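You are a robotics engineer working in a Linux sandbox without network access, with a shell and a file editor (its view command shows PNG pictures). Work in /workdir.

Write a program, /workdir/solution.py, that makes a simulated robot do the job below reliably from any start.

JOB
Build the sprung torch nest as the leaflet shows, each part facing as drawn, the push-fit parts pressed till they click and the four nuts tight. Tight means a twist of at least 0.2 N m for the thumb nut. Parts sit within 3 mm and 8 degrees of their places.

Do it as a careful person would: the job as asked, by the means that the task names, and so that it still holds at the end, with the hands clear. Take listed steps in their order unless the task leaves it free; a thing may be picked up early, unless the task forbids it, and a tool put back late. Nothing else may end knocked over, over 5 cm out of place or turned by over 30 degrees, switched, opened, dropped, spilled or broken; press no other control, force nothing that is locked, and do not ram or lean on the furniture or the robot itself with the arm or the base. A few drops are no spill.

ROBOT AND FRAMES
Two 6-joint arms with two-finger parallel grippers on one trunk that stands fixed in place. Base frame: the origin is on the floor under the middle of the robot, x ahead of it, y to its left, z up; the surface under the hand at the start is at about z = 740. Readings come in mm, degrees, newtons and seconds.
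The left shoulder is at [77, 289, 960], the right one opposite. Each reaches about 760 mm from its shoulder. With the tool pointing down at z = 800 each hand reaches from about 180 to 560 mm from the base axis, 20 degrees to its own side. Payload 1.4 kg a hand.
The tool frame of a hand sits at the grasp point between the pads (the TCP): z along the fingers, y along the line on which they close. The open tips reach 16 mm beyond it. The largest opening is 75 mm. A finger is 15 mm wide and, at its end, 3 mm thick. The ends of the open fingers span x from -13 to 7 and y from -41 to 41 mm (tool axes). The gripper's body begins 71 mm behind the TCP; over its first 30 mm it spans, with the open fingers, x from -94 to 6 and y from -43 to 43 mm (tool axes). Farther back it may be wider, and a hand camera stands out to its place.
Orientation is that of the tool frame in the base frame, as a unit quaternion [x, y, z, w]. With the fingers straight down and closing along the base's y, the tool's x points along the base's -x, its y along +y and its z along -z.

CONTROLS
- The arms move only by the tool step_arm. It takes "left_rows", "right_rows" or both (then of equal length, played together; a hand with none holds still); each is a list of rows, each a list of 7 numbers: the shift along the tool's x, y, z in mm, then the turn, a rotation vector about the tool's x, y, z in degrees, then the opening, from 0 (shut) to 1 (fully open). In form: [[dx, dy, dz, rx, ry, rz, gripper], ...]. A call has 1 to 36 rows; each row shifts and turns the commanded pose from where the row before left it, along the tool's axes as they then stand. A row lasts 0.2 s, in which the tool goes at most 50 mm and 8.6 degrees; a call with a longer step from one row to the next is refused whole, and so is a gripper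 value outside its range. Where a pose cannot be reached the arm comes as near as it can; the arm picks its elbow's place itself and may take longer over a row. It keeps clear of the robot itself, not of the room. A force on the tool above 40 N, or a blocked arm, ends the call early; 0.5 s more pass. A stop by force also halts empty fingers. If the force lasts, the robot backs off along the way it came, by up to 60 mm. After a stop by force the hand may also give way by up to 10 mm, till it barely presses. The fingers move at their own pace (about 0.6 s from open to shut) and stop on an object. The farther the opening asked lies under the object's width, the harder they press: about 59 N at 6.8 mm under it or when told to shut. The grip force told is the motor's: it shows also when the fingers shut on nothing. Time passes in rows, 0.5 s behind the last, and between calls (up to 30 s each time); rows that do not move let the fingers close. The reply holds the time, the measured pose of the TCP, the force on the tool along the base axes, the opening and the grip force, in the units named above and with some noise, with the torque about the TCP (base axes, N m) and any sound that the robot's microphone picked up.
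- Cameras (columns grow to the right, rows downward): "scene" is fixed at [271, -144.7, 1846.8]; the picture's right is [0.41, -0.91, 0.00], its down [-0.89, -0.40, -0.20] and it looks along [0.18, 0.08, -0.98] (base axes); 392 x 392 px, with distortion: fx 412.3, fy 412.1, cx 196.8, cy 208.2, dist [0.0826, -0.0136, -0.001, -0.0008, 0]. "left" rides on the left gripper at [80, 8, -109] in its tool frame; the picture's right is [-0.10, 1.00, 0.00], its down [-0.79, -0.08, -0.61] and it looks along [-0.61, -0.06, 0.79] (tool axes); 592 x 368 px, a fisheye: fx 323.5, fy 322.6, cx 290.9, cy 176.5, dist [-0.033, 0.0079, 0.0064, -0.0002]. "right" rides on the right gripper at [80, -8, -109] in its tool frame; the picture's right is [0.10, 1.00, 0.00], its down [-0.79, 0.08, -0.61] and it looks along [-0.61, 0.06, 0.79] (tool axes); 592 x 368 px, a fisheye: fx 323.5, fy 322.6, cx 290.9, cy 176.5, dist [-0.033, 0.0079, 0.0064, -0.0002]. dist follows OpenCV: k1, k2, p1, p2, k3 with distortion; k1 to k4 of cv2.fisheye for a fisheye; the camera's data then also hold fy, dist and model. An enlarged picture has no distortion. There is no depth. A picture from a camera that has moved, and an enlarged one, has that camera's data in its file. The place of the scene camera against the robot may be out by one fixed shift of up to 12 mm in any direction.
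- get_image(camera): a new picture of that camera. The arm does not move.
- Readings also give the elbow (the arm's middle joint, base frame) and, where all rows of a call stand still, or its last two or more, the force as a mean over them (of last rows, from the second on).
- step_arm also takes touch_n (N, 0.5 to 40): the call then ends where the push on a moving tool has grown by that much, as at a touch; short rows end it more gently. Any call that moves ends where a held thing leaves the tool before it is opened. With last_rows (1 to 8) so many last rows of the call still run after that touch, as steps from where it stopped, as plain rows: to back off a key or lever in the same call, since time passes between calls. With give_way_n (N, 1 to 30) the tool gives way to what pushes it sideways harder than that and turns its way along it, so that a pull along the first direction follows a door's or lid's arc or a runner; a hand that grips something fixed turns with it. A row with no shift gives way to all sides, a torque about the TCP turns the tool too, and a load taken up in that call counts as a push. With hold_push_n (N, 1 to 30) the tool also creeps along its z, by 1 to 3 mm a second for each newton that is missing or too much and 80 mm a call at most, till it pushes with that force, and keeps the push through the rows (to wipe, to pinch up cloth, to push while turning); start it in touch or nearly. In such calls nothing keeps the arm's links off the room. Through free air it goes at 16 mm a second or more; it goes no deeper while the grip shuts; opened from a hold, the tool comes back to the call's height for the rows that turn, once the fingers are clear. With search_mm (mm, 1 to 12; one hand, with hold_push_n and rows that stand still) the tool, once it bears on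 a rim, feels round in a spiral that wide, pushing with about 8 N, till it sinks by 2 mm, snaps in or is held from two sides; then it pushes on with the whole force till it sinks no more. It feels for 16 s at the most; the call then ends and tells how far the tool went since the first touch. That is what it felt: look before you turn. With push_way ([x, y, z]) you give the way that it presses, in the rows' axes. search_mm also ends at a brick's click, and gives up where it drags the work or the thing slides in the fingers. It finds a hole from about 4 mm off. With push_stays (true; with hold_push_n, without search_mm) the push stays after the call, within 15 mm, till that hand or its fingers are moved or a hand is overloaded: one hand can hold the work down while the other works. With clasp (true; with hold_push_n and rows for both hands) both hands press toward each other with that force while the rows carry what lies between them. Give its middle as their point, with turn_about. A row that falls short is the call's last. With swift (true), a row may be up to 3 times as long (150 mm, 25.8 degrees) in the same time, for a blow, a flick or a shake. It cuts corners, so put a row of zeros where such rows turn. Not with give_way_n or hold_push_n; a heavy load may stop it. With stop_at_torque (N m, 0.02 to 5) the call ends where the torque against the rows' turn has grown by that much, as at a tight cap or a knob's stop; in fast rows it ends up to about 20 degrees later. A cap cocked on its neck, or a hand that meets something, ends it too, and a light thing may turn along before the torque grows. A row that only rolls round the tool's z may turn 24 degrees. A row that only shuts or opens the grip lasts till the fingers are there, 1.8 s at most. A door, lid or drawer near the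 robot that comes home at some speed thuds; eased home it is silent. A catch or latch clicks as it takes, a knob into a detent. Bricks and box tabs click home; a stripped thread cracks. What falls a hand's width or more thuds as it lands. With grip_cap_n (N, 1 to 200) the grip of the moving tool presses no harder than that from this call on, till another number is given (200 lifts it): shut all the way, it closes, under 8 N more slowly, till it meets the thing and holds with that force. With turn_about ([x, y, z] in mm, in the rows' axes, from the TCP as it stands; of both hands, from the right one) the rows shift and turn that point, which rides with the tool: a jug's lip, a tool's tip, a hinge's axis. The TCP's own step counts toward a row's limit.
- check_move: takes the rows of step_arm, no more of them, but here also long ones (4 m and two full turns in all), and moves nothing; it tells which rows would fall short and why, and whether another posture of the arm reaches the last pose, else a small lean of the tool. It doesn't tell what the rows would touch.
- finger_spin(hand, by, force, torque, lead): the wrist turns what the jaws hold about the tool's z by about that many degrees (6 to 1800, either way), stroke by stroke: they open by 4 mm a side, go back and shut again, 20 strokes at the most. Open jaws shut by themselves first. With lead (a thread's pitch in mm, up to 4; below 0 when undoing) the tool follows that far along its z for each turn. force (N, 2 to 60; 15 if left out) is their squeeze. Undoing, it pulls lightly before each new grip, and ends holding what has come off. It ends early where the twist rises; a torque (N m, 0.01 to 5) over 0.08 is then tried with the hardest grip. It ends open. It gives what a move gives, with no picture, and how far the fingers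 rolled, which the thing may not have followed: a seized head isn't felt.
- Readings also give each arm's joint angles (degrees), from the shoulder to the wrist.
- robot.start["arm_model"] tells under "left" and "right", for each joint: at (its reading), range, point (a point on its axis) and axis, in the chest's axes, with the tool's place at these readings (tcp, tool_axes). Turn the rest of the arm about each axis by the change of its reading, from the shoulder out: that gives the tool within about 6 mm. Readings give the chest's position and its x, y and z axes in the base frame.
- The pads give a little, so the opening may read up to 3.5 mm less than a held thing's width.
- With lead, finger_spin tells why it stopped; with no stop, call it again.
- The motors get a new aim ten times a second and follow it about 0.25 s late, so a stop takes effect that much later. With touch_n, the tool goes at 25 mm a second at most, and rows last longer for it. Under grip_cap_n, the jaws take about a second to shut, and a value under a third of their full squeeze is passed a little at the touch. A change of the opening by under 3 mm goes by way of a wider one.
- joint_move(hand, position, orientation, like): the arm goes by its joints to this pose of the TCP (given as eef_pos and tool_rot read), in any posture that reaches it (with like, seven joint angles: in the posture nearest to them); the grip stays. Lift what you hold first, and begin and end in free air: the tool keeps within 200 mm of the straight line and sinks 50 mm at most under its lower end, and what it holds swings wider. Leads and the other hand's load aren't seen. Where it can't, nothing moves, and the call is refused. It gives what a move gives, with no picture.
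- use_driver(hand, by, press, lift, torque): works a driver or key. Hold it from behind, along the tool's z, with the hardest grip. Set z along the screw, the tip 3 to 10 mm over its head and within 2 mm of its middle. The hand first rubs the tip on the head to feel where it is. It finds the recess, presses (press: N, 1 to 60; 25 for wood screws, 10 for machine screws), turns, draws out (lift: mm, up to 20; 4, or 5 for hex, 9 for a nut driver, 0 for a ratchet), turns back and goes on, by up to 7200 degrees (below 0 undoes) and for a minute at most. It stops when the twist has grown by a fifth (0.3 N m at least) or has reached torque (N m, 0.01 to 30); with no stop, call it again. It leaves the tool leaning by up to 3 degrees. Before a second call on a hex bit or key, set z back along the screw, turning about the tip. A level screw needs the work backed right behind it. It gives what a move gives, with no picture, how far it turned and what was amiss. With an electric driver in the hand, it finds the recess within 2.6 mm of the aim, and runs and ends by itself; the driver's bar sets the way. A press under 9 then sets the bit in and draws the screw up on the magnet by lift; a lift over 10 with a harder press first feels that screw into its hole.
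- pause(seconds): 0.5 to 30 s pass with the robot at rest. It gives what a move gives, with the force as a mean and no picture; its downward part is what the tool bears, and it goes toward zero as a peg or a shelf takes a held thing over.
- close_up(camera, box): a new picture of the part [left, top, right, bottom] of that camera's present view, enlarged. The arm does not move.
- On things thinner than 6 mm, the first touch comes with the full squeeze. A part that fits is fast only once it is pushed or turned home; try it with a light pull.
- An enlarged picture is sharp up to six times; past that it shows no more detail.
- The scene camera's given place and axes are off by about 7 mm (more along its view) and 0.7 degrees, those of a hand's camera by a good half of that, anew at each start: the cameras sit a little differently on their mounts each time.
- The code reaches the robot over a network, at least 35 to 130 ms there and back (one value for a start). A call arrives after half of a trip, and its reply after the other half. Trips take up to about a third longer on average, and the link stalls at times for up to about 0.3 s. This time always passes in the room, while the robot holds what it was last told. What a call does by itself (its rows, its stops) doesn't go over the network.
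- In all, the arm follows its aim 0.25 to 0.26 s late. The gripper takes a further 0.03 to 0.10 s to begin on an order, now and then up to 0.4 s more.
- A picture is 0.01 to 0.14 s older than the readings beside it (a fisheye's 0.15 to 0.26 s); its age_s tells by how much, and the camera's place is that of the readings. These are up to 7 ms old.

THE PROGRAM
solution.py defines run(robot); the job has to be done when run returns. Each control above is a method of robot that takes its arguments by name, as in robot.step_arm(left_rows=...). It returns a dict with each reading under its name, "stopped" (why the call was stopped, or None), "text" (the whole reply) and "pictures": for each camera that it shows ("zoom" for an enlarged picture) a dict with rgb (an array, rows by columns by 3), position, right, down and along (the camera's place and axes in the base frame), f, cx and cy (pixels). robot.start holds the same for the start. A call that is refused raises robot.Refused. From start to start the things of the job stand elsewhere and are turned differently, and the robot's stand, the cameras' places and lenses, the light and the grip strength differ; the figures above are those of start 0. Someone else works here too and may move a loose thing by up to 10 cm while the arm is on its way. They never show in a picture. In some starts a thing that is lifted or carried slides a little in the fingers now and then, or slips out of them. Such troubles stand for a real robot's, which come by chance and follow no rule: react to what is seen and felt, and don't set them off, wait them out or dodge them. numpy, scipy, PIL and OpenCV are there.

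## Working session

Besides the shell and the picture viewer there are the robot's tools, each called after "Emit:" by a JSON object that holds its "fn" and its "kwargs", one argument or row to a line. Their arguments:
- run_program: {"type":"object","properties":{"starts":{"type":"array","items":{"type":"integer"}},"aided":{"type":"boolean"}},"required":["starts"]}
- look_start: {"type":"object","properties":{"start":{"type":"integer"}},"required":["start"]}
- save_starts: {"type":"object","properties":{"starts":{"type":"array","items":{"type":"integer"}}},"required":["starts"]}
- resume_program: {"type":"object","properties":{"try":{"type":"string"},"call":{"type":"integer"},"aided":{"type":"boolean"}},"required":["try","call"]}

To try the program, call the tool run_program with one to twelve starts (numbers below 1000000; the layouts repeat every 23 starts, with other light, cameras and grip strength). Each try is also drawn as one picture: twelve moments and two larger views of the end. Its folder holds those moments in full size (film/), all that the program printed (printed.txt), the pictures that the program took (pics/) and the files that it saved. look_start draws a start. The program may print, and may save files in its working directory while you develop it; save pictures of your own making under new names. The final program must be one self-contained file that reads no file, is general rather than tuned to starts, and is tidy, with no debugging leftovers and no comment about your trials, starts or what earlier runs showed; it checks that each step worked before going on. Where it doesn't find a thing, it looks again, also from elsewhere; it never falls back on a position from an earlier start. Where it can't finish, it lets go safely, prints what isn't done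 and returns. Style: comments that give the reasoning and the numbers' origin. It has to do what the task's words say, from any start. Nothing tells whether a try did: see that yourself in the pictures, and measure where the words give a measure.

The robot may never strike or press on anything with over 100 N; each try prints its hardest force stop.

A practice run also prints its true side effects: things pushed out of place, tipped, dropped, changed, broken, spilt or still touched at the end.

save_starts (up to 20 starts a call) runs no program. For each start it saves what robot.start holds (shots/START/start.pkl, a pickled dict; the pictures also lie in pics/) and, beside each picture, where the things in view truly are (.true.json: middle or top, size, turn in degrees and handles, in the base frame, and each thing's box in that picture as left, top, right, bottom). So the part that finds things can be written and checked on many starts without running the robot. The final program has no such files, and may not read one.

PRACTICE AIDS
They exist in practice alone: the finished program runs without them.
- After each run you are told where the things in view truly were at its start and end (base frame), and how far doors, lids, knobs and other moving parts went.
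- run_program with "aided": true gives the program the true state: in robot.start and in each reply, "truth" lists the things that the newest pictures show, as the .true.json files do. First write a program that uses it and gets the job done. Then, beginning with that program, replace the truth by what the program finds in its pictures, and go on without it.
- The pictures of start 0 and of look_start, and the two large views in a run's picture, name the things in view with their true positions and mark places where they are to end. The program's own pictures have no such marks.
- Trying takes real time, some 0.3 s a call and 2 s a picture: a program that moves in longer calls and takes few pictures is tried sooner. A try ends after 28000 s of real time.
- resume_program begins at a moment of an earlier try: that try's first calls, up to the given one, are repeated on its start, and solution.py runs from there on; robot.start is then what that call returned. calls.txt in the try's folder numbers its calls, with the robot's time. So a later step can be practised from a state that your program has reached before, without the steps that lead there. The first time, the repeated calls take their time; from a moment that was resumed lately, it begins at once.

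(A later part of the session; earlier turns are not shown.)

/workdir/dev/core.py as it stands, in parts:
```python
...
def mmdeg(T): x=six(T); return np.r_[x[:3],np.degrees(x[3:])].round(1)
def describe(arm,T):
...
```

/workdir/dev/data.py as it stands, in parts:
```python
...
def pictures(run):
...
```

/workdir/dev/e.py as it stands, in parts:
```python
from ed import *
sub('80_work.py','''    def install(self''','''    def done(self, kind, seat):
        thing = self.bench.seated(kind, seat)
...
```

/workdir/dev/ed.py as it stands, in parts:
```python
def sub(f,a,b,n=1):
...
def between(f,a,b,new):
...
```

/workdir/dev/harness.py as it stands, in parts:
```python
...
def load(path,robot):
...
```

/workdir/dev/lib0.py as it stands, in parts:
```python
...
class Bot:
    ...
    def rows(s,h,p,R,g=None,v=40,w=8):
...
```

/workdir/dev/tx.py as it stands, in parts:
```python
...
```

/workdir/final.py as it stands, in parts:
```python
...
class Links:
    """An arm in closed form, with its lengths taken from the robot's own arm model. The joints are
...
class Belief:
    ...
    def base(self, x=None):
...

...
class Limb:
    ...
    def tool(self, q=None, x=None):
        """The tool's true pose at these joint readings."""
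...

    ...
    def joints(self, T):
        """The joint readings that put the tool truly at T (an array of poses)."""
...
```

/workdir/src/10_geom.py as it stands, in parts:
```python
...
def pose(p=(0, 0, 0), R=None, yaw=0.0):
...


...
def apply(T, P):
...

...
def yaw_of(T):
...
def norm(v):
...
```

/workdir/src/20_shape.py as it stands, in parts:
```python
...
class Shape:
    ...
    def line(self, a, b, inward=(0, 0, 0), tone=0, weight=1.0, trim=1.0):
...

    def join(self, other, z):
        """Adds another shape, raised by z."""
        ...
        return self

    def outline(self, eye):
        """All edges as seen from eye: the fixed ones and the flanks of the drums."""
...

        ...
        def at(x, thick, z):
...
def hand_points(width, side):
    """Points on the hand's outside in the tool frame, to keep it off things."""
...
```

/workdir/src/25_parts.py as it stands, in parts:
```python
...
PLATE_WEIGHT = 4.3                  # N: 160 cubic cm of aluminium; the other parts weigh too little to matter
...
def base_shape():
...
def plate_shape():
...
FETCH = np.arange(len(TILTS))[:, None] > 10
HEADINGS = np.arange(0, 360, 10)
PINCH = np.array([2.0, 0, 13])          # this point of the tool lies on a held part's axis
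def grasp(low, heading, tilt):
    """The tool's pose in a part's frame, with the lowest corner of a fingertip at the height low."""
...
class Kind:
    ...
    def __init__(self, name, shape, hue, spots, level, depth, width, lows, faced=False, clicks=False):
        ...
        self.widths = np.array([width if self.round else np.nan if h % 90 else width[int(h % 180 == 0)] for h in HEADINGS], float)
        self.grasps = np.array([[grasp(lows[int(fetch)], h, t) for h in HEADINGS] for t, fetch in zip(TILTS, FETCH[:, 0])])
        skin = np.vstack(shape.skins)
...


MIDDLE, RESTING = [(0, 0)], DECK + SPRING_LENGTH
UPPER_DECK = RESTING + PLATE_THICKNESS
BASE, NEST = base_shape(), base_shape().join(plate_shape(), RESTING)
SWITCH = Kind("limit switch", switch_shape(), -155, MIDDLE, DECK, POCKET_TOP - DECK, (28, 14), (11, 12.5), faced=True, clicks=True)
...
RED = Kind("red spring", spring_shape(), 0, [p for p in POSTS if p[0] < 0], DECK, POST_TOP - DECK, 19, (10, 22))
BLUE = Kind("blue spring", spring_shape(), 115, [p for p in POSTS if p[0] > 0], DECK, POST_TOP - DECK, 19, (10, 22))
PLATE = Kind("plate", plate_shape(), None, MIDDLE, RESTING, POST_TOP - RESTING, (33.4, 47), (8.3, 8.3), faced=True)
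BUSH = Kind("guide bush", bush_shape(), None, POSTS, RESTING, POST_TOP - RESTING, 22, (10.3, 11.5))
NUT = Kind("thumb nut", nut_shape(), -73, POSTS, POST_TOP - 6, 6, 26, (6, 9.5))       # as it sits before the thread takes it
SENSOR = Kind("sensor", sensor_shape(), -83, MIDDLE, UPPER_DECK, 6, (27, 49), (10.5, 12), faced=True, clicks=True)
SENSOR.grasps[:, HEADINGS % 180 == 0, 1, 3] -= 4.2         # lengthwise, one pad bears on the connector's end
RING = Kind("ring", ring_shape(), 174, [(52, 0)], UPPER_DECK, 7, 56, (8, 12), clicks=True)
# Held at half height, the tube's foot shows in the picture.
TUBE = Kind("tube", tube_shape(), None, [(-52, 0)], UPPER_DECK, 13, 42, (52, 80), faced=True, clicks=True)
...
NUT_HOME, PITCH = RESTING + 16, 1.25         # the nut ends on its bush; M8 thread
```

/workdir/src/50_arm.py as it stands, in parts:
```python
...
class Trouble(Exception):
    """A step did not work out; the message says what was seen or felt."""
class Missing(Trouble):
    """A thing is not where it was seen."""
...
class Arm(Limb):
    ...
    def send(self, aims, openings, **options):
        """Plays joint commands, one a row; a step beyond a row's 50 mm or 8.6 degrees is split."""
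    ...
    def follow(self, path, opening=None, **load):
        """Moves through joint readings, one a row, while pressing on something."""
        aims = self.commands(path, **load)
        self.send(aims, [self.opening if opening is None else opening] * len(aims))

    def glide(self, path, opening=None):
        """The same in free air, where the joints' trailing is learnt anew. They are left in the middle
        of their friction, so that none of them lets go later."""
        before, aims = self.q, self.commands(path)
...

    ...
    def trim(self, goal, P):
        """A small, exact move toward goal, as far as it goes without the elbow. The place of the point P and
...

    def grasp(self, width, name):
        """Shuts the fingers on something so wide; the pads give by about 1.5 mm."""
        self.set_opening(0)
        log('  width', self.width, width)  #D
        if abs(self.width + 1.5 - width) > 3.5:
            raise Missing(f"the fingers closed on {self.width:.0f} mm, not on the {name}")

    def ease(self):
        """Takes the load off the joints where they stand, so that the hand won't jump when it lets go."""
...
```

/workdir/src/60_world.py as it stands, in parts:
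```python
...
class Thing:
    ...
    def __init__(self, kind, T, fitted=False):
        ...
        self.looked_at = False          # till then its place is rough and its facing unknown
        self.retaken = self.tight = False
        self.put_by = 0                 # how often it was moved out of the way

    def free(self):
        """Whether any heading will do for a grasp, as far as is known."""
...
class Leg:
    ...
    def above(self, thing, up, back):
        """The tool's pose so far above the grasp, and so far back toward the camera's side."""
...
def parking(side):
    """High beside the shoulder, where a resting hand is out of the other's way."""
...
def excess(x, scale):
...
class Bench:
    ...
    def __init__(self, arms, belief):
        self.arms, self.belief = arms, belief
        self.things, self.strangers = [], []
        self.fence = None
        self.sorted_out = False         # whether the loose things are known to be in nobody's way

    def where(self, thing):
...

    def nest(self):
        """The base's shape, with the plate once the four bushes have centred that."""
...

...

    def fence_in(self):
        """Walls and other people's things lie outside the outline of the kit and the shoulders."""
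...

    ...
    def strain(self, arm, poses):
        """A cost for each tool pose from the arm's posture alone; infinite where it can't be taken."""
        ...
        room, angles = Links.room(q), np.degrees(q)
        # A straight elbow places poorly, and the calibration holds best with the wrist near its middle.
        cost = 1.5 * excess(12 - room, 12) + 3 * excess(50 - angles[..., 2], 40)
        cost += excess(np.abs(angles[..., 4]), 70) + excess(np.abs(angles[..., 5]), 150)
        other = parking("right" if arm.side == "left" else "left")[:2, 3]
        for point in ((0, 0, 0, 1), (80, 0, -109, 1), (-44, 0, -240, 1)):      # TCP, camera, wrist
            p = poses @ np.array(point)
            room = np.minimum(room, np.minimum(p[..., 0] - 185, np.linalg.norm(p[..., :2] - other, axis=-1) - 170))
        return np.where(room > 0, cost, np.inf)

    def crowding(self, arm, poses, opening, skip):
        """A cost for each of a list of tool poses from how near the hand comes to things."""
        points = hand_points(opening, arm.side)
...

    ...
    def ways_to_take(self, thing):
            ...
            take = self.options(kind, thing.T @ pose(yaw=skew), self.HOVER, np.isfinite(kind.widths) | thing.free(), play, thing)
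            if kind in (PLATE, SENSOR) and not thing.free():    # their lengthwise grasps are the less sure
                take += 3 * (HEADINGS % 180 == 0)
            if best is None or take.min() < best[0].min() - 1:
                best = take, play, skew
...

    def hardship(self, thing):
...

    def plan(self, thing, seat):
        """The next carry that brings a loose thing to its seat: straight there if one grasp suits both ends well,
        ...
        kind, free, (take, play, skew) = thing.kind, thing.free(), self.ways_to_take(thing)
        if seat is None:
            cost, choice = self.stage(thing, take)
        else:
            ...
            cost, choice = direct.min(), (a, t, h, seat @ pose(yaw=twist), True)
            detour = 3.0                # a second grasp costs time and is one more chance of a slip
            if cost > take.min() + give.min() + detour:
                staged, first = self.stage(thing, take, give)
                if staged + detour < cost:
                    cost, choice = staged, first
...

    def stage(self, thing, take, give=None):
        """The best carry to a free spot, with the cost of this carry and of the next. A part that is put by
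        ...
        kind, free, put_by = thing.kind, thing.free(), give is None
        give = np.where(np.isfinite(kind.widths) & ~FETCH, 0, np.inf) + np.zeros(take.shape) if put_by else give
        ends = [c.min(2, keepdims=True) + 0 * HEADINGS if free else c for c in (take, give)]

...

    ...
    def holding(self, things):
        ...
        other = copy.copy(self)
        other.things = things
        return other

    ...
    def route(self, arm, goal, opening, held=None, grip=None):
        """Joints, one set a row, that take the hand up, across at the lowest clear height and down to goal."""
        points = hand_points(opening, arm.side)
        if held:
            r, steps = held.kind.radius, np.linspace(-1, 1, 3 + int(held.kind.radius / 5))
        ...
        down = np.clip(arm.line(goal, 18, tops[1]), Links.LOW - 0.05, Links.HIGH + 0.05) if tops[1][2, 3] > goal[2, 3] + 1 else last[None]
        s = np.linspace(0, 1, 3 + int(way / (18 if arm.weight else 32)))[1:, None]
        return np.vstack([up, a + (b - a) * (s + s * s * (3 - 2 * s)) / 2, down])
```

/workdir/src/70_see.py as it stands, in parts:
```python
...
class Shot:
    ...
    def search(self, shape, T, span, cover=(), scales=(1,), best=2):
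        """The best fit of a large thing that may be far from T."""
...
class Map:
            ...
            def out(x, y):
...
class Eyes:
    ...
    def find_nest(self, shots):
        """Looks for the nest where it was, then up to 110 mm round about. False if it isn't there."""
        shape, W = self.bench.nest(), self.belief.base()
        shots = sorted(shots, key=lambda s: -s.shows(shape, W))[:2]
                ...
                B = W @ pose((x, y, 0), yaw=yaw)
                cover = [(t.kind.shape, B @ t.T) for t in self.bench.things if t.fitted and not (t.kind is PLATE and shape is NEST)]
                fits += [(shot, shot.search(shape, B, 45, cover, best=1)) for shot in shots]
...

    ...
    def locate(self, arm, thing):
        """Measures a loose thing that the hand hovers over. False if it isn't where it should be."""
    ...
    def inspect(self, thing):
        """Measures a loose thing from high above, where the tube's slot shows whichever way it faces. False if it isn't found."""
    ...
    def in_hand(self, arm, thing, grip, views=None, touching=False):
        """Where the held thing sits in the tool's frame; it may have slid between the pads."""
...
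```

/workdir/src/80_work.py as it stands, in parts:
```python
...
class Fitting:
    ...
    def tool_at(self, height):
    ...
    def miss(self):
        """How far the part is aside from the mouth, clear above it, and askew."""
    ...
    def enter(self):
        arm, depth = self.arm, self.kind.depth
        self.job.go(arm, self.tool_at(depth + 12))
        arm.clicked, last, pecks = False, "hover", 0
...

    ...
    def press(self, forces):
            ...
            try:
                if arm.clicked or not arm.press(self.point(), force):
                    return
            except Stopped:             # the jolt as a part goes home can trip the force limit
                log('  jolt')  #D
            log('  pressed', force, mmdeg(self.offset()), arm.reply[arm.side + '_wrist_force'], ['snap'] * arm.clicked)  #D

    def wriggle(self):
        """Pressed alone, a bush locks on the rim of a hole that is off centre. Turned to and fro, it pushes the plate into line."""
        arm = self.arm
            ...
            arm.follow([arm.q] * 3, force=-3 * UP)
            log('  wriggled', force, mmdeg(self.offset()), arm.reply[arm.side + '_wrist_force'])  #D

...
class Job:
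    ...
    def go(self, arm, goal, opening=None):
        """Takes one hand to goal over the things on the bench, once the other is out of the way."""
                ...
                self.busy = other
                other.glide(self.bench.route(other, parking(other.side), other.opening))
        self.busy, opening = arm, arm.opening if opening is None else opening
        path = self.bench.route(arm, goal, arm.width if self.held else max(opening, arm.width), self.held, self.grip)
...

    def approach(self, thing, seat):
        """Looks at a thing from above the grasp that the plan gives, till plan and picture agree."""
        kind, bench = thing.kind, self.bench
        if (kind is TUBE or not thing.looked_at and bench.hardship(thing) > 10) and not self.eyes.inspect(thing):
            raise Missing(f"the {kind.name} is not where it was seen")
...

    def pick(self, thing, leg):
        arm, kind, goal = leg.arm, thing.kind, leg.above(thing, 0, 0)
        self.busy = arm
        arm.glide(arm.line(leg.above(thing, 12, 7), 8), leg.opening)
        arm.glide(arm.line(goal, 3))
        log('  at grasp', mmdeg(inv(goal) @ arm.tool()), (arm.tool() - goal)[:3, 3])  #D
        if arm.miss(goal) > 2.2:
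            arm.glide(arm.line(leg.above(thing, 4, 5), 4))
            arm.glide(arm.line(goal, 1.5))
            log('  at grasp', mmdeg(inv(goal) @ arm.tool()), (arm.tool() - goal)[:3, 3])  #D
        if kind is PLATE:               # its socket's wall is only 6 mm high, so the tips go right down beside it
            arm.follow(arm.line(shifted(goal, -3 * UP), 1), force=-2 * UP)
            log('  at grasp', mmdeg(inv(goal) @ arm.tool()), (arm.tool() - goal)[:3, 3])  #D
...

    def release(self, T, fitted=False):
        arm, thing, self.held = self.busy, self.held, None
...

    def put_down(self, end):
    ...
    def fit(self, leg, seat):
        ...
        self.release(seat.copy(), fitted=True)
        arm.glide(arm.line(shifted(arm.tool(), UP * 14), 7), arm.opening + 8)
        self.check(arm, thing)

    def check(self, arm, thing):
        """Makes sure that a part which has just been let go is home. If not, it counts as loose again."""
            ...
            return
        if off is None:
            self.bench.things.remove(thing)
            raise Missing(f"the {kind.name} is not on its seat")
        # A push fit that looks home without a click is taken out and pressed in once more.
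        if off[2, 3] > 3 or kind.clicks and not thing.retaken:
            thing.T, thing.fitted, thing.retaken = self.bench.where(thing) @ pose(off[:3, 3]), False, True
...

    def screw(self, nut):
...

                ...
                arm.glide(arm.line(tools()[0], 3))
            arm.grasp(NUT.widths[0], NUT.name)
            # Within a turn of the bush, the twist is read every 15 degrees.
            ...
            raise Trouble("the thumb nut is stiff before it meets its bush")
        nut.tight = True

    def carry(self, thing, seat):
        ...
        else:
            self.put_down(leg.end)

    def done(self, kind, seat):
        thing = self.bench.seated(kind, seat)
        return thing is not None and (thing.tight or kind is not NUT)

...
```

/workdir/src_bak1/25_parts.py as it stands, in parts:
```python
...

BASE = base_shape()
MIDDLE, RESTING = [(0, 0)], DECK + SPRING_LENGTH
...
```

```bash
cd /workdir; python3 - <<'E'
import sys; sys.path.insert(0,'dev')
from data import *
for run,ns in (('041_start32',(326,335,339,343,345,347,349,351,353,355)),('041_start34',(314,345,370,372))):
    P=pictures(run); print(run,[(n,os.path.basename(P[n])) for n in P if ns[0]-1<=n<=ns[-1]])
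E
sed -n 286,294p runs/041_start32/out.txt | cut -c1-200; python3 dev/tx.py 041_start32 324 334;  sed -n 281,287p runs/041_start34/out.txt | cut -c1-200; python3 dev/tx.py 041_start34 312 321; tail -12 runs/041_start32/printed.txt | cut -c1-900;  tail -12 runs/041_start34/printed.txt | cut -c1-900; ls runs/041_start34
```

```text
041_start32 [(326, '367_zoom.png'), (336, '378_left.png'), (338, '380_left.png'), (340, '382_left.png'), (342, '384_left.png'), (344, '386_left.png'), (347, '389_right.png'), (349, '391_right.png'), (351, '393_right.png'), (353, '395_right.png'), (355, '397_right.png')]
041_start34 [(314, '355_zoom.png'), (324, '366_left.png'), (326, '368_left.png'), (328, '370_left.png'), (330, '372_left.png'), (332, '374_left.png'), (335, '377_right.png'), (337, '379_right.png'), (339, '381_right.png'), (341, '383_right.png'), (343, '385_right.png'), (345, '388_zoom.png'), (349, '392_left.png'), (351, '394_left.png'), (353, '396_left.png'), (355, '398_left.png'), (357, '400_left.png'), (360, '403_right.png'), (362, '405_right.png'), (364, '407_right.png'), (366, '409_right.png'), (368, '412_right.png'), (370, '414_zoom.png'), (372, '416_zoom.png')]
[324 653s r1287 c94]   surprise 0 [-0.  0.  0. -0. -0. -0.]
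[324 653s r1288 c95] examine guide bush 0.95 [-0.1 -0.  -0.1 -0.   0.2  0. ]
[324 653s r1291 c97] leg guide bush right [ 475. -100.] (724,-432) h-30 t50 q[-8 78 24 26 17 15] (467,-104) h30 t50 q[ 25  34 117 -25  -4  -3]
[326 660s r1298 c97] locate guide bush [0.9 0.9 0.9] [ 1.48 -5.86 -2.89] z -2.9 yaw 0 lean 0.6
[328 665s r1302 c97]   at grasp [ 4.3  0.1  2.8 -0.   0.3  0.3] [-0.5   0.38 -5.11]
[330 669s r1305 c97]   at grasp [-4.4  2.  -1.8 -0.1 -0.4  0.5] [2.26 1.04 4.5 ]
[331 670s r1306 c97]   width 0.0 22.0
Trouble with the guide bush: the fingers closed on 0 mm, not on the guide bush
[355 710s r1353 c98] nest 0.78 [ 1.  -1.1 -1.   0.5 -0.   0.1]
325 r 18 [727.4, -429.9, 818.8] F [4.7, -0.3, 0.0] M [0.04, 0.03, -0.03] w 48.3
327 r 7 [727.8, -433.8, 786.3] F [6.0, -0.3, -0.4] M [-0.02, 0.02, -0.02] w 34.1
328 r 7 [733.5, -438.7, 772.4] F [14.0, -1.8, -2.7] M [0.0, 0.09, 0.0] w 34.1
329 r 6 [728.4, -435.2, 777.2] F [11.2, -1.6, -2.5] M [-0.01, 0.08, 0.02] w 34.1
330 r 8 [736.1, -438.0, 782.2] F [4.0, -0.2, -0.3] M [0.01, 0.02, -0.02] w 34.1
331 r 1 [736.1, -437.8, 781.5] F [5.2, -0.2, -0.2] M [0.01, 0.05, -0.03] w 0.0
332 r 1 [736.2, -436.7, 783.2] F [-8.1, 1.6, 1.5] M [-0.01, -0.03, 0.0] w 0.0
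333 r 1 [737.1, -437.2, 784.9] F [-8.4, 1.0, 0.3] M [-0.01, -0.03, 0.0] w 7.9
334 r 24 [306.8, -271.3, 994.8] F [-2.0, -0.5, -0.9] M [0.03, -0.01, 0.01] w 7.9
[312 644s r1374 c106] leg guide bush right last (587,-271) h-10 t30 q[ 4 53 65 33  6 12] (565,-145) h13 t30 q[17 48 63 39  1  3]
[314 649s r1381 c107] locate guide bush [0.92 0.92 0.92] [-0.41 -4.19 -1.44] z -1.4 yaw 0 lean 0.3
[316 654s r1384 c107]   at grasp [-2.3  0.3 -0.8 -0.1 -0.4 -0. ] [1.65 0.   1.84]
[318 658s r1387 c107]   at grasp [-0.7  0.6 -1.6 -0.1 -0.   0.1] [-0.13  0.67  1.75]
[319 659s r1388 c107]   width 0.0 22.0
Trouble with the guide bush: the fingers closed on 0 mm, not on the guide bush
[343 699s r1438 c108] nest 0.82 [ 3.5 -1.4 -2.1 -0.4 -0.4  0.1]
313 r 15 [585.0, -268.5, 799.4] F [0.3, -0.1, -1.4] M [0.05, -0.11, 0.03] w 48.2
315 r 6 [586.5, -272.6, 780.3] F [2.8, 0.8, -0.8] M [0.0, 0.07, 0.01] w 34.1
316 r 8 [594.0, -273.1, 769.1] F [2.9, -0.5, -0.7] M [-0.01, 0.02, 0.01] w 34.1
317 r 5 [587.6, -272.8, 767.3] F [2.4, 0.7, -1.1] M [-0.02, 0.02, -0.03] w 34.1
318 r 7 [592.2, -272.4, 769.0] F [2.6, 0.2, -0.9] M [0.02, 0.01, -0.04] w 34.1
319 r 1 [596.2, -273.0, 775.4] F [0.2, 0.6, 0.9] M [-0.01, -0.01, 0.02] w 0.0
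320 r 1 [596.5, -272.0, 775.9] F [5.5, -0.3, -0.8] M [0.08, 0.08, 0.03] w 0.0
321 r 1 [596.7, -272.7, 775.5] F [0.2, -0.7, 0.2] M [0.01, 0.01, -0.03] w 8.1
calls.txt
ck_0022_survey.pkl
ck_0078_limit_switch.pkl
ck_0097_stop_buffer.pkl
ck_0115_stop_buffer.pkl
ck_0135_red_spring.pkl
ck_0153_red_spring.pkl
ck_0172_blue_spring.pkl
ck_0201_blue_spring.pkl
ck_0239_plate.pkl
ck_0266_guide_bush.pkl
ck_0312_guide_bush.pkl
dbg
film
film.png
out.txt
pics
printed.txt
solution.py
texts.txt
```

```bash
cd /workdir; cat > dev/t1.py <<'E'
import sys; sys.path.insert(0,'/workdir/dev')
from data import *
from harness import load
job=load(glob.glob('runs/041_start26/ck_*_survey.pkl')[0],None)
P=pictures('041_start26'); ns=sorted(P)
print([(n,os.path.basename(P[n])) for n in ns[:22]])
print([(t.kind.name,t.T[:2,3]) for t in job.bench.things])
mont_files=[P[n] for n in ns[5:10]]+[P[n] for n in ns[16:22]]
ims=[cv2.imread(f)[::-1,::-1] for f in mont_files]; ims+= [cv2.resize(cv2.imread('runs/041_start26/pics/000_scene.png'),(592,368))] if os.path.exists('runs/041_start26/pics/000_scene.png') else [ims[0]*0]
cv2.imwrite('v/a.png',np.vstack([np.hstack(ims[i:i+3]) for i in range(0,12,3)]))
E
python3 dev/t1.py; ls runs/041_start26/pics | head -5
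```

```text
[(3, '004_left.png'), (5, '006_left.png'), (7, '009_left.png'), (9, '011_left.png'), (11, '014_left.png'), (14, '018_right.png'), (16, '020_right.png'), (18, '023_right.png'), (20, '025_right.png'), (22, '028_right.png'), (25, '032_left.png'), (27, '035_left.png'), (29, '037_left.png'), (31, '040_left.png'), (33, '042_left.png'), (35, '045_left.png'), (38, '049_right.png'), (40, '051_right.png'), (42, '054_right.png'), (44, '056_right.png'), (46, '059_right.png'), (48, '061_right.png')]
[('plate', array([656.94, 142.77])), ('tube', array([ 680., -200.])), ('ring', array([ 328., -196.])), ('sensor', array([ 428., -136.])), ('limit switch', array([284., -40.])), ('stop buffer', array([624.,   0.])), ('stop buffer', array([488., 216.])), ('red spring', array([360.,  36.])), ('red spring', array([444., 140.])), ('blue spring', array([460., -20.])), ('blue spring', array([520.,  76.])), ('thumb nut', array([ 440., -196.])), ('thumb nut', array([ 532., -408.])), ('thumb nut', array([ 372., -328.])), ('thumb nut', array([ 720., -376.])), ('guide bush', array([384., -88.])), ('guide bush', array([ 392., -412.])), ('guide bush', array([668., -76.]))]
000_left.json
000_left.png
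000_right.json
000_right.png
000_scene.json
```

View /workdir/v/a.png

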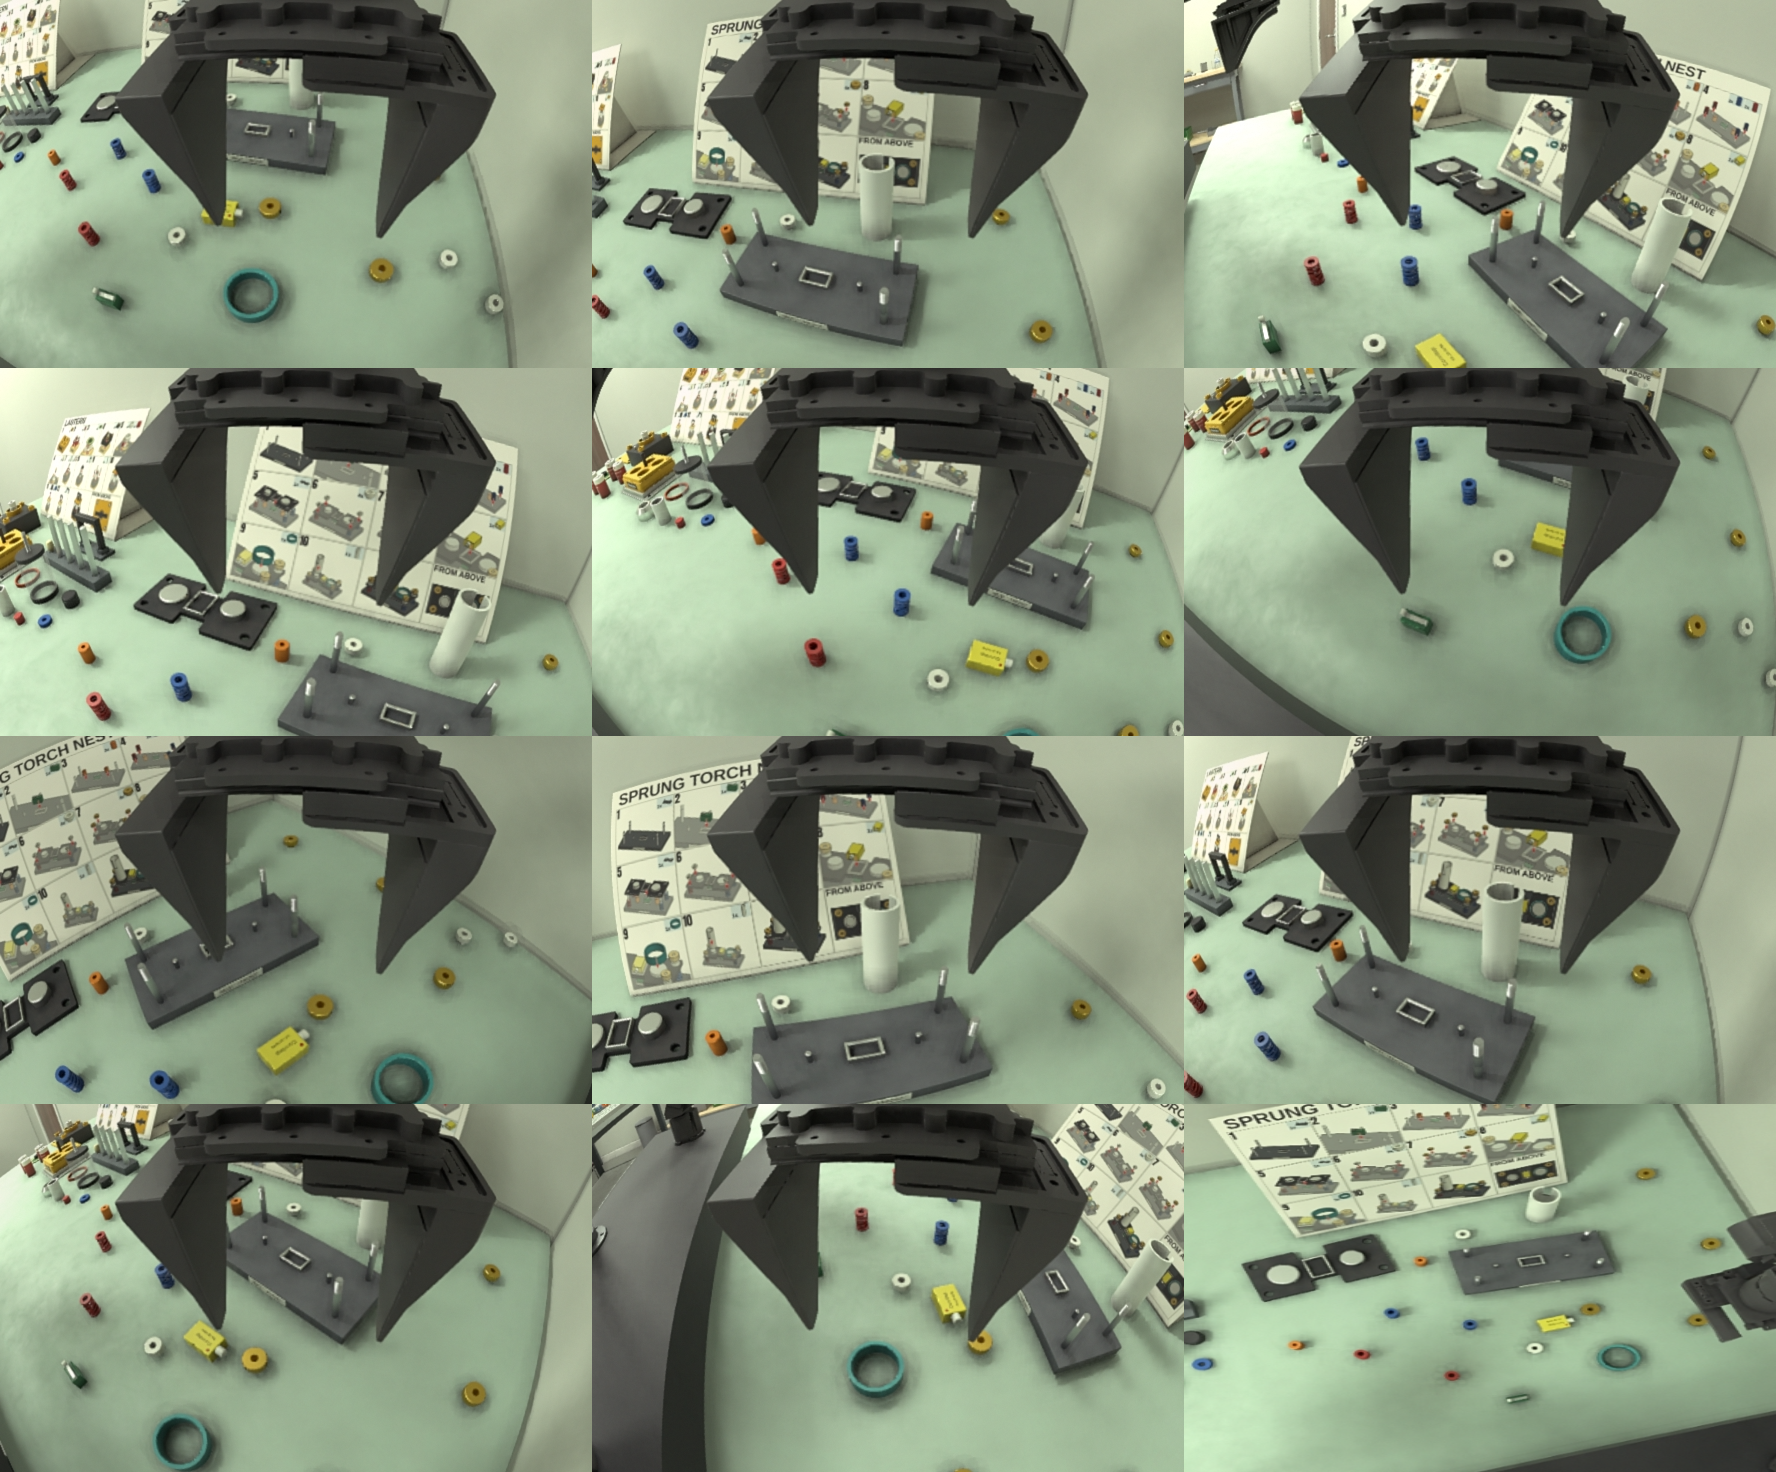

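```bash
cd /workdir; cat > dev/e1.py <<'E'
import sys; sys.path.insert(0,'/workdir/dev')
from ed import *
# ---- shapes: join anywhere
between('20_shape.py','    def join(self','    def outline','''    def join(self, other, at):
        """Adds another shape, shifted to the point at."""
        self.solids += [np.c_[planes[:, :3], planes[:, 3] - planes[:, :3] @ at] for planes in other.solids]
        self.skins += [skin + at for skin in other.skins]
        self.sides += [np.add(side, (at[0], at[1], 0, at[2], at[2], 0)) for side in other.sides]
        self.prisms += [np.add(prism, (at[0], at[1], 0, 0, 0, at[2])) for prism in other.prisms]
        self.edges = np.vstack([self.edges, other.edges + np.r_[at, np.zeros(8)]])
        return self

''')
sub('25_parts.py','BASE, NEST = base_shape(), base_shape().join(plate_shape(), RESTING)','BASE = base_shape()')
sub('25_parts.py','22, (10.3, 11.5))','22, (9.3, 10.5))')
# ---- bench
sub('60_world.py','''        self.retaken = self.tight = False
        self.put_by = 0                 # how often it was moved out of the way
''','''        self.lead = 0.0                 # by how much the pictures so far prefer this facing to the opposite one
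        self.home = False               # fitted and checked
        self.retaken = False
        self.put_by = self.staged = 0   # how often it was moved out of the way, and put down to be taken anew
''')
sub('60_world.py','''        self.things, self.strangers = [], []
''','''        self.things = []
        self.nest, self.members = BASE, []      # the shape that the cameras look for, and the parts that are in it
''')
between('60_world.py','    def nest(self):','    def fence_in','''    def settle(self, thing):
        """Notes that a part is home. Once four bushes have centred the plate, all such parts
        but the springs, which sit loosely, add their edges to the nest's shape."""
        thing.home = True
        if sum(t.home and t.kind is BUSH for t in self.things) == 4:
            self.nest, self.members = base_shape(), [t for t in self.things if t.home and t.kind not in (RED, BLUE)]
            for member in self.members:
                self.nest.join(member.kind.shape, member.T[:3, 3])

    def standing(self, skip=None):
        """Shape and pose of everything on the bench."""
        return [(self.nest, self.belief.base())] + [(t.kind.shape, self.where(t)) for t in self.things if t is not skip and t not in self.members]

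''')
between('60_world.py','        # A straight elbow places poorly','    def crowding','''        # A straight elbow places poorly, and the calibration holds best with the wrist near its middle.
        cost = 1.5 * excess(12 - room, 12) + 3 * excess(50 - angles[..., 2], 40) + excess(20 - angles[..., 2], 3)
        cost += excess(np.abs(angles[..., 4]), 70) + excess(np.abs(angles[..., 5]), 150)
        # The TCP, the camera and the wrist keep off the trunk and off the resting hand.
        other, spare = parking("right" if arm.side == "left" else "left")[:2, 3], np.inf
        for point in ((0, 0, 0, 1), (80, 0, -109, 1), (-44, 0, -240, 1)):
            p = poses @ np.array(point)
            spare = np.minimum(spare, np.minimum(p[..., 0] - 185, np.linalg.norm(p[..., :2] - other, axis=-1) - 170))
        return np.where(np.minimum(room, spare) > 0, cost + excess(20 - spare, 10), np.inf)

''')
sub('60_world.py','''            if kind in (PLATE, SENSOR) and not thing.free():    # their lengthwise grasps are the less sure
                take += 3 * (HEADINGS % 180 == 0)
''','''            take += 0 if thing.free() else kind.unsure
''')
sub('60_world.py','''    def plan(self, thing, seat):''','''    def effort(self, leg, thing):
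        """The cost of this one grasp, where the thing now stands."""
        T = leg.above(thing, 0, 0)[None]
        return (self.strain(leg.arm, T) + self.crowding(leg.arm, T, leg.opening, thing))[0]

    def plan(self, thing, seat, hovering=None):''')
sub('60_world.py','''        if seat is None:
            cost, choice = self.stage(thing, take)''','''        take += [[[2 * (hovering not in (None, arm))]] for arm in self.arms]      # the other arm would have to look anew
        if seat is None:
            cost, choice = self.stage(thing, take)''')
sub('60_world.py','''detour = 3.0                # a second grasp costs time and is one more chance of a slip''','''detour = 3 * 2 ** thing.staged      # another grasp costs time and is one more chance of a slip''')
sub('60_world.py','''self.stage(thing, take, give)
''','''self.stage(thing, take, give + kind.unsure)
''')
sub('60_world.py','''give = np.where(np.isfinite(kind.widths) & ~FETCH, 0, np.inf) +''','''give = np.where(np.isfinite(kind.widths) & ~FETCH, kind.unsure, np.inf) +''')
sub('25_parts.py','''        self.grasps = np.array(''','''        self.unsure = np.zeros(len(HEADINGS))       # a cost for the headings of grasps that hold less well
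        self.grasps = np.array(''')
sub('25_parts.py','''# lengthwise, one pad bears on the connector's end
''','''# lengthwise, one pad bears on the connector's end
SENSOR.unsure = PLATE.unsure = 3 * (HEADINGS % 180 == 0)
''')
sub('60_world.py','''        other.things = things
''','''        other.things, other.nest, other.members = things, BASE, []
''')
sub('60_world.py','''        """Joints, one set a row, that take the hand up, across at the lowest clear height and down to goal."""
        points = hand_points(opening, arm.side)
''','''        """Joints, one set a row, that take the hand up, across at the lowest clear height and down to goal,
        and the row from which on the fingers are free to change to this opening."""
        widths = [arm.width] if held else np.linspace(arm.width, opening, 1 + int(abs(opening - arm.width) / 8 + 0.8))
        points = np.vstack([hand_points(width, arm.side) for width in widths])
''')
sub('60_world.py','''        s = np.linspace(0, 1, 3 + int(way / (18 if arm.weight else 32)))[1:, None]
        return np.vstack([up, a + (b - a) * (s + s * s * (3 - 2 * s)) / 2, down])''','''        s = np.linspace(0, 1, 3 + max(len(widths), int(way / (18 if arm.weight else 32))))[1:, None]
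        return np.vstack([up, a + (b - a) * (s + s * s * (3 - 2 * s)) / 2, down]), len(up) + 2 * bool(len(up))''')
# ---- arm
sub('50_arm.py','''    def glide(self, path, opening=None):
        """The same in free air, where the joints' trailing is learnt anew. They are left in the middle
        of their friction, so that none of them lets go later."""''','''    def glide(self, path, opening=None, wait=0):
        """The same in free air, where the joints' trailing is learnt anew. They are left in the middle
        of their friction, so that none of them lets go later. The opening changes after wait rows."""''')
sub('50_arm.py','''        self.send(aims, [self.opening if opening is None else opening] * len(aims))
        self.learn_trail''','''        self.send(aims, [self.opening if opening is None or k < wait else opening for k in range(len(aims))])
        self.learn_trail''')
sub('50_arm.py','''    def grasp(self, width, name):
        """Shuts the fingers on something so wide; the pads give by about 1.5 mm."""''','''    def grasp(self, name, *widths):
        """Shuts the fingers on something of one of these widths; the pads give by about 1.5 mm."""''')
sub('50_arm.py',"self.width, width)  #D","self.width, widths)  #D")
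sub('50_arm.py','if abs(self.width + 1.5 - width) > 3.5:','if np.abs(self.width + 1.5 - np.array(widths)).min() > 3.5:')
# ---- work
sub('80_work.py','''other.glide(self.bench.route(other, parking(other.side), other.opening))''','''other.glide(self.bench.route(other, parking(other.side), other.width)[0])''')
between('80_work.py','        self.busy, opening = arm','    def approach','''        self.busy = arm
        path, wait = self.bench.route(arm, goal, arm.width if opening is None else opening, self.held, self.grip)
        arm.glide(path, opening, wait)

    def missing(self, thing):
        """Strikes a part off the list, so that it is looked for anew."""
        self.bench.things.remove(thing)
        return Missing(f"the {thing.kind.name} is not where it should be")

''')
between('80_work.py','        kind, bench = thing.kind, self.bench\n        if (kind is TUBE','    def release','''        kind, bench, arm = thing.kind, self.bench, None
        if (kind is TUBE or not thing.looked_at and bench.hardship(thing) > 10) and not self.eyes.inspect(thing):
            raise self.missing(thing)
        for _ in range(5):
            leg = bench.plan(thing, seat, arm)
            arm, before, known, effort = leg.arm, thing.T, thing.looked_at, bench.effort(leg, thing)
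            log('leg', kind.name, arm.side, 'last' if leg.last else leg.end[:2, 3], describe(arm, thing.T @ leg.grasp), describe(arm, (self.belief.base() if leg.last else np.eye(4)) @ leg.end @ leg.grasp))  #D
            hover = leg.above(thing, bench.HOVER + (0 if known else 8), 8)
            if arm.miss(hover) > 16:
                self.go(arm, hover, min(arm.FULL, leg.opening + 14))
            # From so near, the tube may have only white walls behind it; it has just been measured anyway.
            if not self.eyes.locate(arm, thing) and kind is not TUBE:
                raise self.missing(thing)
            moved = inv(before) @ thing.T
            if norm(moved[:3, 3]) < 10 and abs(yaw_of(moved)) < 15 and (known or not kind.faced) and bench.effort(leg, thing) <= effort + 2:
                return leg
        raise Trouble(f"the pictures do not agree on where the {kind.name} is")

    def close_in(self, thing, leg):
        """Brings the open fingers round a part and looks whether they are right. Tips that bite only
        a part's upper edge squeeze it out like a pip, so they may be a little low but not high."""
        arm = leg.arm
        arm.glide(arm.line(leg.above(thing, 12, 7), 8), leg.opening)
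        arm.glide(arm.line(leg.above(thing, 0, 0), 3))
        for _ in range(6):
            grip = self.eyes.in_hand(arm, thing, inv(arm.tool()) @ thing.T)
            if grip is not None:
                thing.T = pose((arm.tool() @ grip)[:3, 3], thing.T[:3, :3])
            elif thing.kind is not TUBE:
                raise self.missing(thing)
            goal, pinch = leg.above(thing, 0, 0), apply(arm.tool(), PINCH)
            off = pinch - apply(goal, PINCH)
            log('  at grasp', mmdeg(inv(goal) @ arm.tool()), off)  #D
            if norm(off[:2]) < 2.2 and -1.8 < off[2] < 1:
                return
            arm.trim(goal, pinch)
        raise Trouble(f"the fingers do not come to the {thing.kind.name}")

    def pick(self, thing, leg):
        arm, kind = leg.arm, thing.kind
        self.close_in(thing, leg)
        if kind is PLATE:               # its socket's wall is only 6 mm high, so the tips go right down beside it
            arm.follow(arm.line(leg.above(thing, -3, 0), 1), force=-2 * UP)
        # Lengthwise, a pad may pass the sensor's connector and meet its case.
        arm.grasp(kind.name, leg.width, 40.6 if kind is SENSOR and leg.width > 40 else leg.width)
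        self.held, self.grip = thing, inv(arm.tool()) @ thing.T @ pose(yaw=leg.skew)
        self.grip[1, 3] = inv(leg.grasp)[1, 3] * (arm.width > leg.width - 5)        # the pads have centred it
        if kind is PLATE:
            arm.weight, arm.burden = PLATE_WEIGHT, self.grip[:3, 3]
            arm.ease()

''')
sub('80_work.py','''7), arm.opening + 8)
        self.check(arm, thing)''','''7), arm.opening + 8 * (kind is not PLATE))
        self.check(arm, thing)
        if kind is not NUT:
            self.bench.settle(thing)''')
sub('80_work.py','''            self.bench.things.remove(thing)
            raise Missing(f"the {kind.name} is not on its seat")''','''            raise self.missing(thing)''')
sub('80_work.py','''            if off is None:
                self.bench.things.remove(nut)
                raise Missing("the thumb nut is not on its post")
            nut.T[2, 3] += 0.6 * off[2, 3]      # a picture errs by up to 1.7 mm, so the count of turns keeps a say
''','''            if off is not None:                 # a picture errs by up to 1.7 mm, so the count of turns keeps a say
                nut.T[2, 3] += 0.6 * off[2, 3]
''')
sub('80_work.py','arm.grasp(NUT.widths[0], NUT.name)','arm.grasp(NUT.name, NUT.widths[0])')
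sub('80_work.py','''        nut.tight = True
''','''        nut.T[2, 3] = NUT_HOME
        self.bench.settle(nut)
''')
sub('80_work.py','''            self.put_down(leg.end)
''','''            thing.staged += seat is not None
            self.put_down(leg.end)
''')
sub('80_work.py','return thing is not None and (thing.tight or kind is not NUT)','return thing is not None and thing.home')
between('80_work.py','            arm.press(self.point(), force)\n            arm.follow(np.clip','            log(\'  wriggled','''            try:
                arm.press(self.point(), force)
                arm.follow(np.clip(arm.joints(np.array(swings)), Links.LOW, Links.HIGH), force=-force * UP)
            except Stopped:             # the jolt as it slides home
                log('  jolt')  #D
            arm.ease()
            arm.follow([arm.q] * 3, force=-3 * UP)
''')
sub('80_work.py','self.tool_at(depth + 12))','self.tool_at(depth + 10 + self.kind.height / 8))      # a tall part can slide far in the fingers')
sub('70_see.py','self.bench.nest()','self.bench.nest',0)
sub('70_see.py','if t.fitted and not (t.kind is PLATE and shape is NEST)]','if t.fitted and t not in self.bench.members]')
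E
python3 dev/e1.py; grep -n "NEST\|strangers\|\.tight" src/*.py dev/*.py | cut -c1-160; python3 - <<'E'
import re,glob,collections
D=collections.defaultdict(list)
for f in glob.glob('/workdir/runs/04[01]_start*/out.txt'):
    for l in open(f):
        m=re.search(r'locate (.*?) \[(.*?)\] \[.*?\] z (\S+) yaw \S+ lean (\S+)',l)
        if m: D[m[1]].append((max(map(float,m[2].split())),float(m[3]),float(m[4])))
import numpy as np
for k,v in D.items():
    v=np.array(v); g=v[v[:,0]>0.4]
    print(k,len(v),'share',np.percentile(g[:,0],[0,5,25,50]).round(2),'z',np.percentile(g[:,1],[0,5,50,95,100]).round(1),'lean',np.percentile(g[:,2],[50,95,100]).round(1), 'low',[tuple(x) for x in g if x[0]<0.62 or abs(x[1])>6][:9])
E
```

```text
dev/e.py:4:        return thing is not None and (thing.tight or kind is not NUT)
dev/e.py:7:sub('80_work.py','''                if thing and (thing.tight or kind is not NUT):
dev/e1.py:14:sub('25_parts.py','BASE, NEST = base_shape(), base_shape().join(plate_shape(), RESTING)','BASE = base_shape()')
dev/e1.py:17:sub('60_world.py','''        self.retaken = self.tight = False
dev/e1.py:24:sub('60_world.py','''        self.things, self.strangers = [], []
dev/e1.py:184:sub('80_work.py','''        nut.tight = True
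dev/e1.py:192:sub('80_work.py','return thing is not None and (thing.tight or kind is not NUT)','return thing is not None and thing.home')
dev/e1.py:203:sub('70_see.py','if t.fitted and not (t.kind is PLATE and shape is NEST)]','if t.fitted and t not in self.bench.members]')
dev/harness.py:35:            if t is None or kind is NUT and not t.tight: yield kind,seat
dev/neg.py:6:        shape=NEST if d['n']>(434 if run[-1]=='0' else 357) else BASE
limit switch 31 share [0.58 0.63 0.77 0.82] z [0.  0.1 0.8 2.1 3.5] lean [0.6 1.6 1.8] low [(np.float64(0.58), np.float64(0.2), np.float64(0.9))]
stop buffer 29 share [0.91 0.91 0.95 0.97] z [-1.1 -0.8  1.2  3.3 18.5] lean [0.4 0.8 1.3] low [(np.float64(0.96), np.float64(18.5), np.float64(0.2))]
red spring 26 share [0.8  0.82 0.85 0.87] z [-1.3 -1.2  1.   3.5  4. ] lean [0.4 0.7 0.8] low []
blue spring 32 share [0.85 0.86 0.87 0.88] z [-1.3 -1.1  1.5  4.3  4.4] lean [0.4 0.7 0.7] low []
plate 24 share [0.63 0.65 0.7  0.73] z [-3.  -3.   0.3  2.8  3.6] lean [0.5 0.8 0.9] low []
guide bush 68 share [0.57 0.57 0.81 0.9 ] z [-2.9 -2.3 -0.5 15.5 17.8] lean [ 0.3 10.4 11.3] low [(np.float64(0.6), np.float64(13.7), np.float64(1.0)), (np.float64(0.72), np.float64(15.3), np.float64(0.3)), (np.float64(0.76), np.float64(14.6), np.float64(0.6)), (np.float64(0.73), np.float64(15.6), np.float64(0.3)), (np.float64(0.63), np.float64(17.8), np.float64(0.3)), (np.float64(0.68), np.float64(16.3), np.float64(0.3)), (np.float64(0.57), np.float64(11.7), np.float64(11.1)), (np.float64(0.57), np.float64(11.8), np.float64(11.1)), (np.float64(0.57), np.float64(10.8), np.float64(9.6))]
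thumb nut 43 share [0.83 0.88 0.9  0.93] z [-2.  -1.5  0.   0.8  1. ] lean [0.3 0.4 0.5] low []
tube 15 share [0.78 0.79 0.82 0.84] z [-1.8 -1.5 -0.4 16.8 54.1] lean [0.4 0.5 0.6] low [(np.float64(0.87), np.float64(54.1), np.float64(0.0))]
sensor 19 share [0.59 0.59 0.73 0.78] z [-1.1 -1.   1.   3.9  4.6] lean [0.8 2.4 2.6] low [(np.float64(0.59), np.float64(-1.0), np.float64(0.6)), (np.float64(0.59), np.float64(1.2), np.float64(0.8))]
ring 2 share [0.86 0.86 0.88 0.89] z [-0.8 -0.8 -0.4 -0.   0. ] lean [0.2 0.4 0.4] low []
```

```bash
cd /workdir; ls dev; cat dev/early.py | head -40; ls shots | tr '\n' ' '; ls shots/3; grep -ln "Replay\|class Fake\|class Rep" dev/*.py; head -c 1500 runs/041_start26/texts.txt
```

```text
__pycache__
bel1.pkl
bels.pkl
build.py
cal1.pkl
cal1.py
cal2.pkl
cal2.py
cal3.py
cal4.py
core.py
data.py
dim1.py
dim2.py
dim3.py
dim4.py
dim5.py
dim6.py
dims.py
dry.py
e.py
e1.py
early.py
early2.py
early3.py
early4.py
early5.py
ed.py
elb.py
fing.py
fitnut.py
fitpl.py
fitpl2.py
full.py
harness.py
j1.py
j2.py
lg.py
lg.sh
lib0.py
mem.py
mont.py
nb.py
nb2.py
neg.py
pl.py
plot.py
s1.py
s2.py
s3.py
s4.py
s5.py
see1.py
see2.py
see3.py
see4.py
see5.py
stub1.py
stub6.py
sw.pkl
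t1.py
t10.py
t11.py
t12.py
t13.py
t14.py
t15.py
t16.py
t17.py
t18.py
t19.py
t2.py
t20.py
t21.py
t22.py
t23.py
t3.py
t4.py
t5.py
t6.py
t7.py
t8.py
t9.py
tx.py
why.py
from core import *
import time
from see1 import RUNS
class R:
    def __init__(s,d): s.start=d['start']
def surveyed(run):
    f=f'/workdir/runs/{run}/job.pkl'
    d=pickle.load(open(f'/workdir/runs/{run}/data.pkl','rb')); job=Job(R(d)); arms={a.side:a for a in job.arms}
    def tour(v):
        out=[]
        for h,q,w,p,_ in d['pics']: a=arms[h]; a.q=q; a.width=w; out.append(Shot(a,p))
        return out
    if os.path.exists(f):
        x,L=pickle.load(open(f,'rb')); job.belief.x[:]=x; job.bench.things[:]=[Thing(LEAFLET[i],T) for i,T in L]; job.bench.fence_in()
    else:
        job.eyes.tour=tour; job.eyes.survey(); pickle.dump((job.belief.x,[(LEAFLET.index(t.kind),t.T) for t in job.bench.things]),open(f,'wb'))
    return job
if __name__=='__main__':
  import core; core.log=lambda *a:None
  for run in RUNS:
    job=surveyed(run); b=job.bench; print('==',run,job.belief.base()[:2,3])
    def take(t): return b.options(t.kind,t.T,b.HOVER,True,b.PLAY_OPEN,t).min()
    first={t:take(t) for t in b.things}
    for kind in LEAFLET:
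        for seat in kind.seats:
            if not b.loose(kind): continue
            th=min(b.loose(kind),key=take); c=take(th)
            if c>4 or first[th]>4: print('   ',kind.name,th.T[:2,3],apply(inv(job.belief.base()),th.T[:3,3])[:2],'first %.1f then %.1f'%(first[th],c))
            th.fitted,th.T=True,seat
0 1 10 11 2 3 4 5 6 7 8 9 pics
start.pkl
#1 step_arm {'right_rows': 9}
time: 3.2
left_eef_pos: [301.7, 392.9, 995.6]
left_tool_rot: [-0.002, 1.0, 0.006, -0.004]
left_wrist_force: [0.4, -0.2, -0.4]
left_moment: [0.01, -0.02, -0.01]
left_gripper_width: 75.2
left_finger_force: 0.0
left_joint angles: [-17.6, 6.4, 0.0, 94.3, 79.5, 90.8, -17.4]
left_elbow: [105.0, 313.9, 1221.8]
right_eef_pos: [300.6, -270.3, 990.8]
right_tool_rot: [-0.001, 0.998, 0.0, 0.071]
right_wrist_force: [-1.1, 0.3, 0.2]
right_moment: [-0.05, 0.0, -0.06]
right_gripper_width: 74.9
right_finger_force: 0.1
right_joint angles: [6.5, -4.4, 0.0, 105.4, 70.9, 90.9, 6.4]
right_elbow: [61.5, -300.6, 1223.4]
right joints allow a turn about the tool's z of: [120.0, -130.0]
chest position: [0.0, -0.1, 960.0]
chest axes: [[1.0, 0.0, 0.0], [0.0, 1.0, 0.0], [0.0, 0.0, 1.0]]
#2 step_arm {'left_rows': 11}
time: 6.0
left_eef_pos: [299.5, 239.2, 951.6]
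left_tool_rot: [0.0, 1.0, -0.003, 0.027]
left_wrist_force: [1.0, 0.8, -0.3]
left_moment: [0.0, 0.04, 0.02]
left_gripper_width: 75.2
left_finger_force: 0.0
left_joint angles: [12.3, 1.4, 0.0, 109.2, 66.3, 90.4, 12.3]
left_elbow: [84.8, 296.7, 1225.5]
right_eef_pos: [300.5, -270.1, 990.8]
right_tool_rot: [-0.001, 0.998, -0.001, 0.071]
right_wrist_force: [1.0, 0.2, 0.4]
right_moment: [-0.01, 0.05, 0.02]
right_gripper_width: 74.9
right_finger_force: 0.0
right_joint angles: [6.6, -4.4, 0.0, 105.5, 70.9, 91.0, 6.4]
right_elbow: [61.5, -300.6, 1223.4]
left joints allow a turn about the tool's z of: [140.0, -110.0]
chest posit
```

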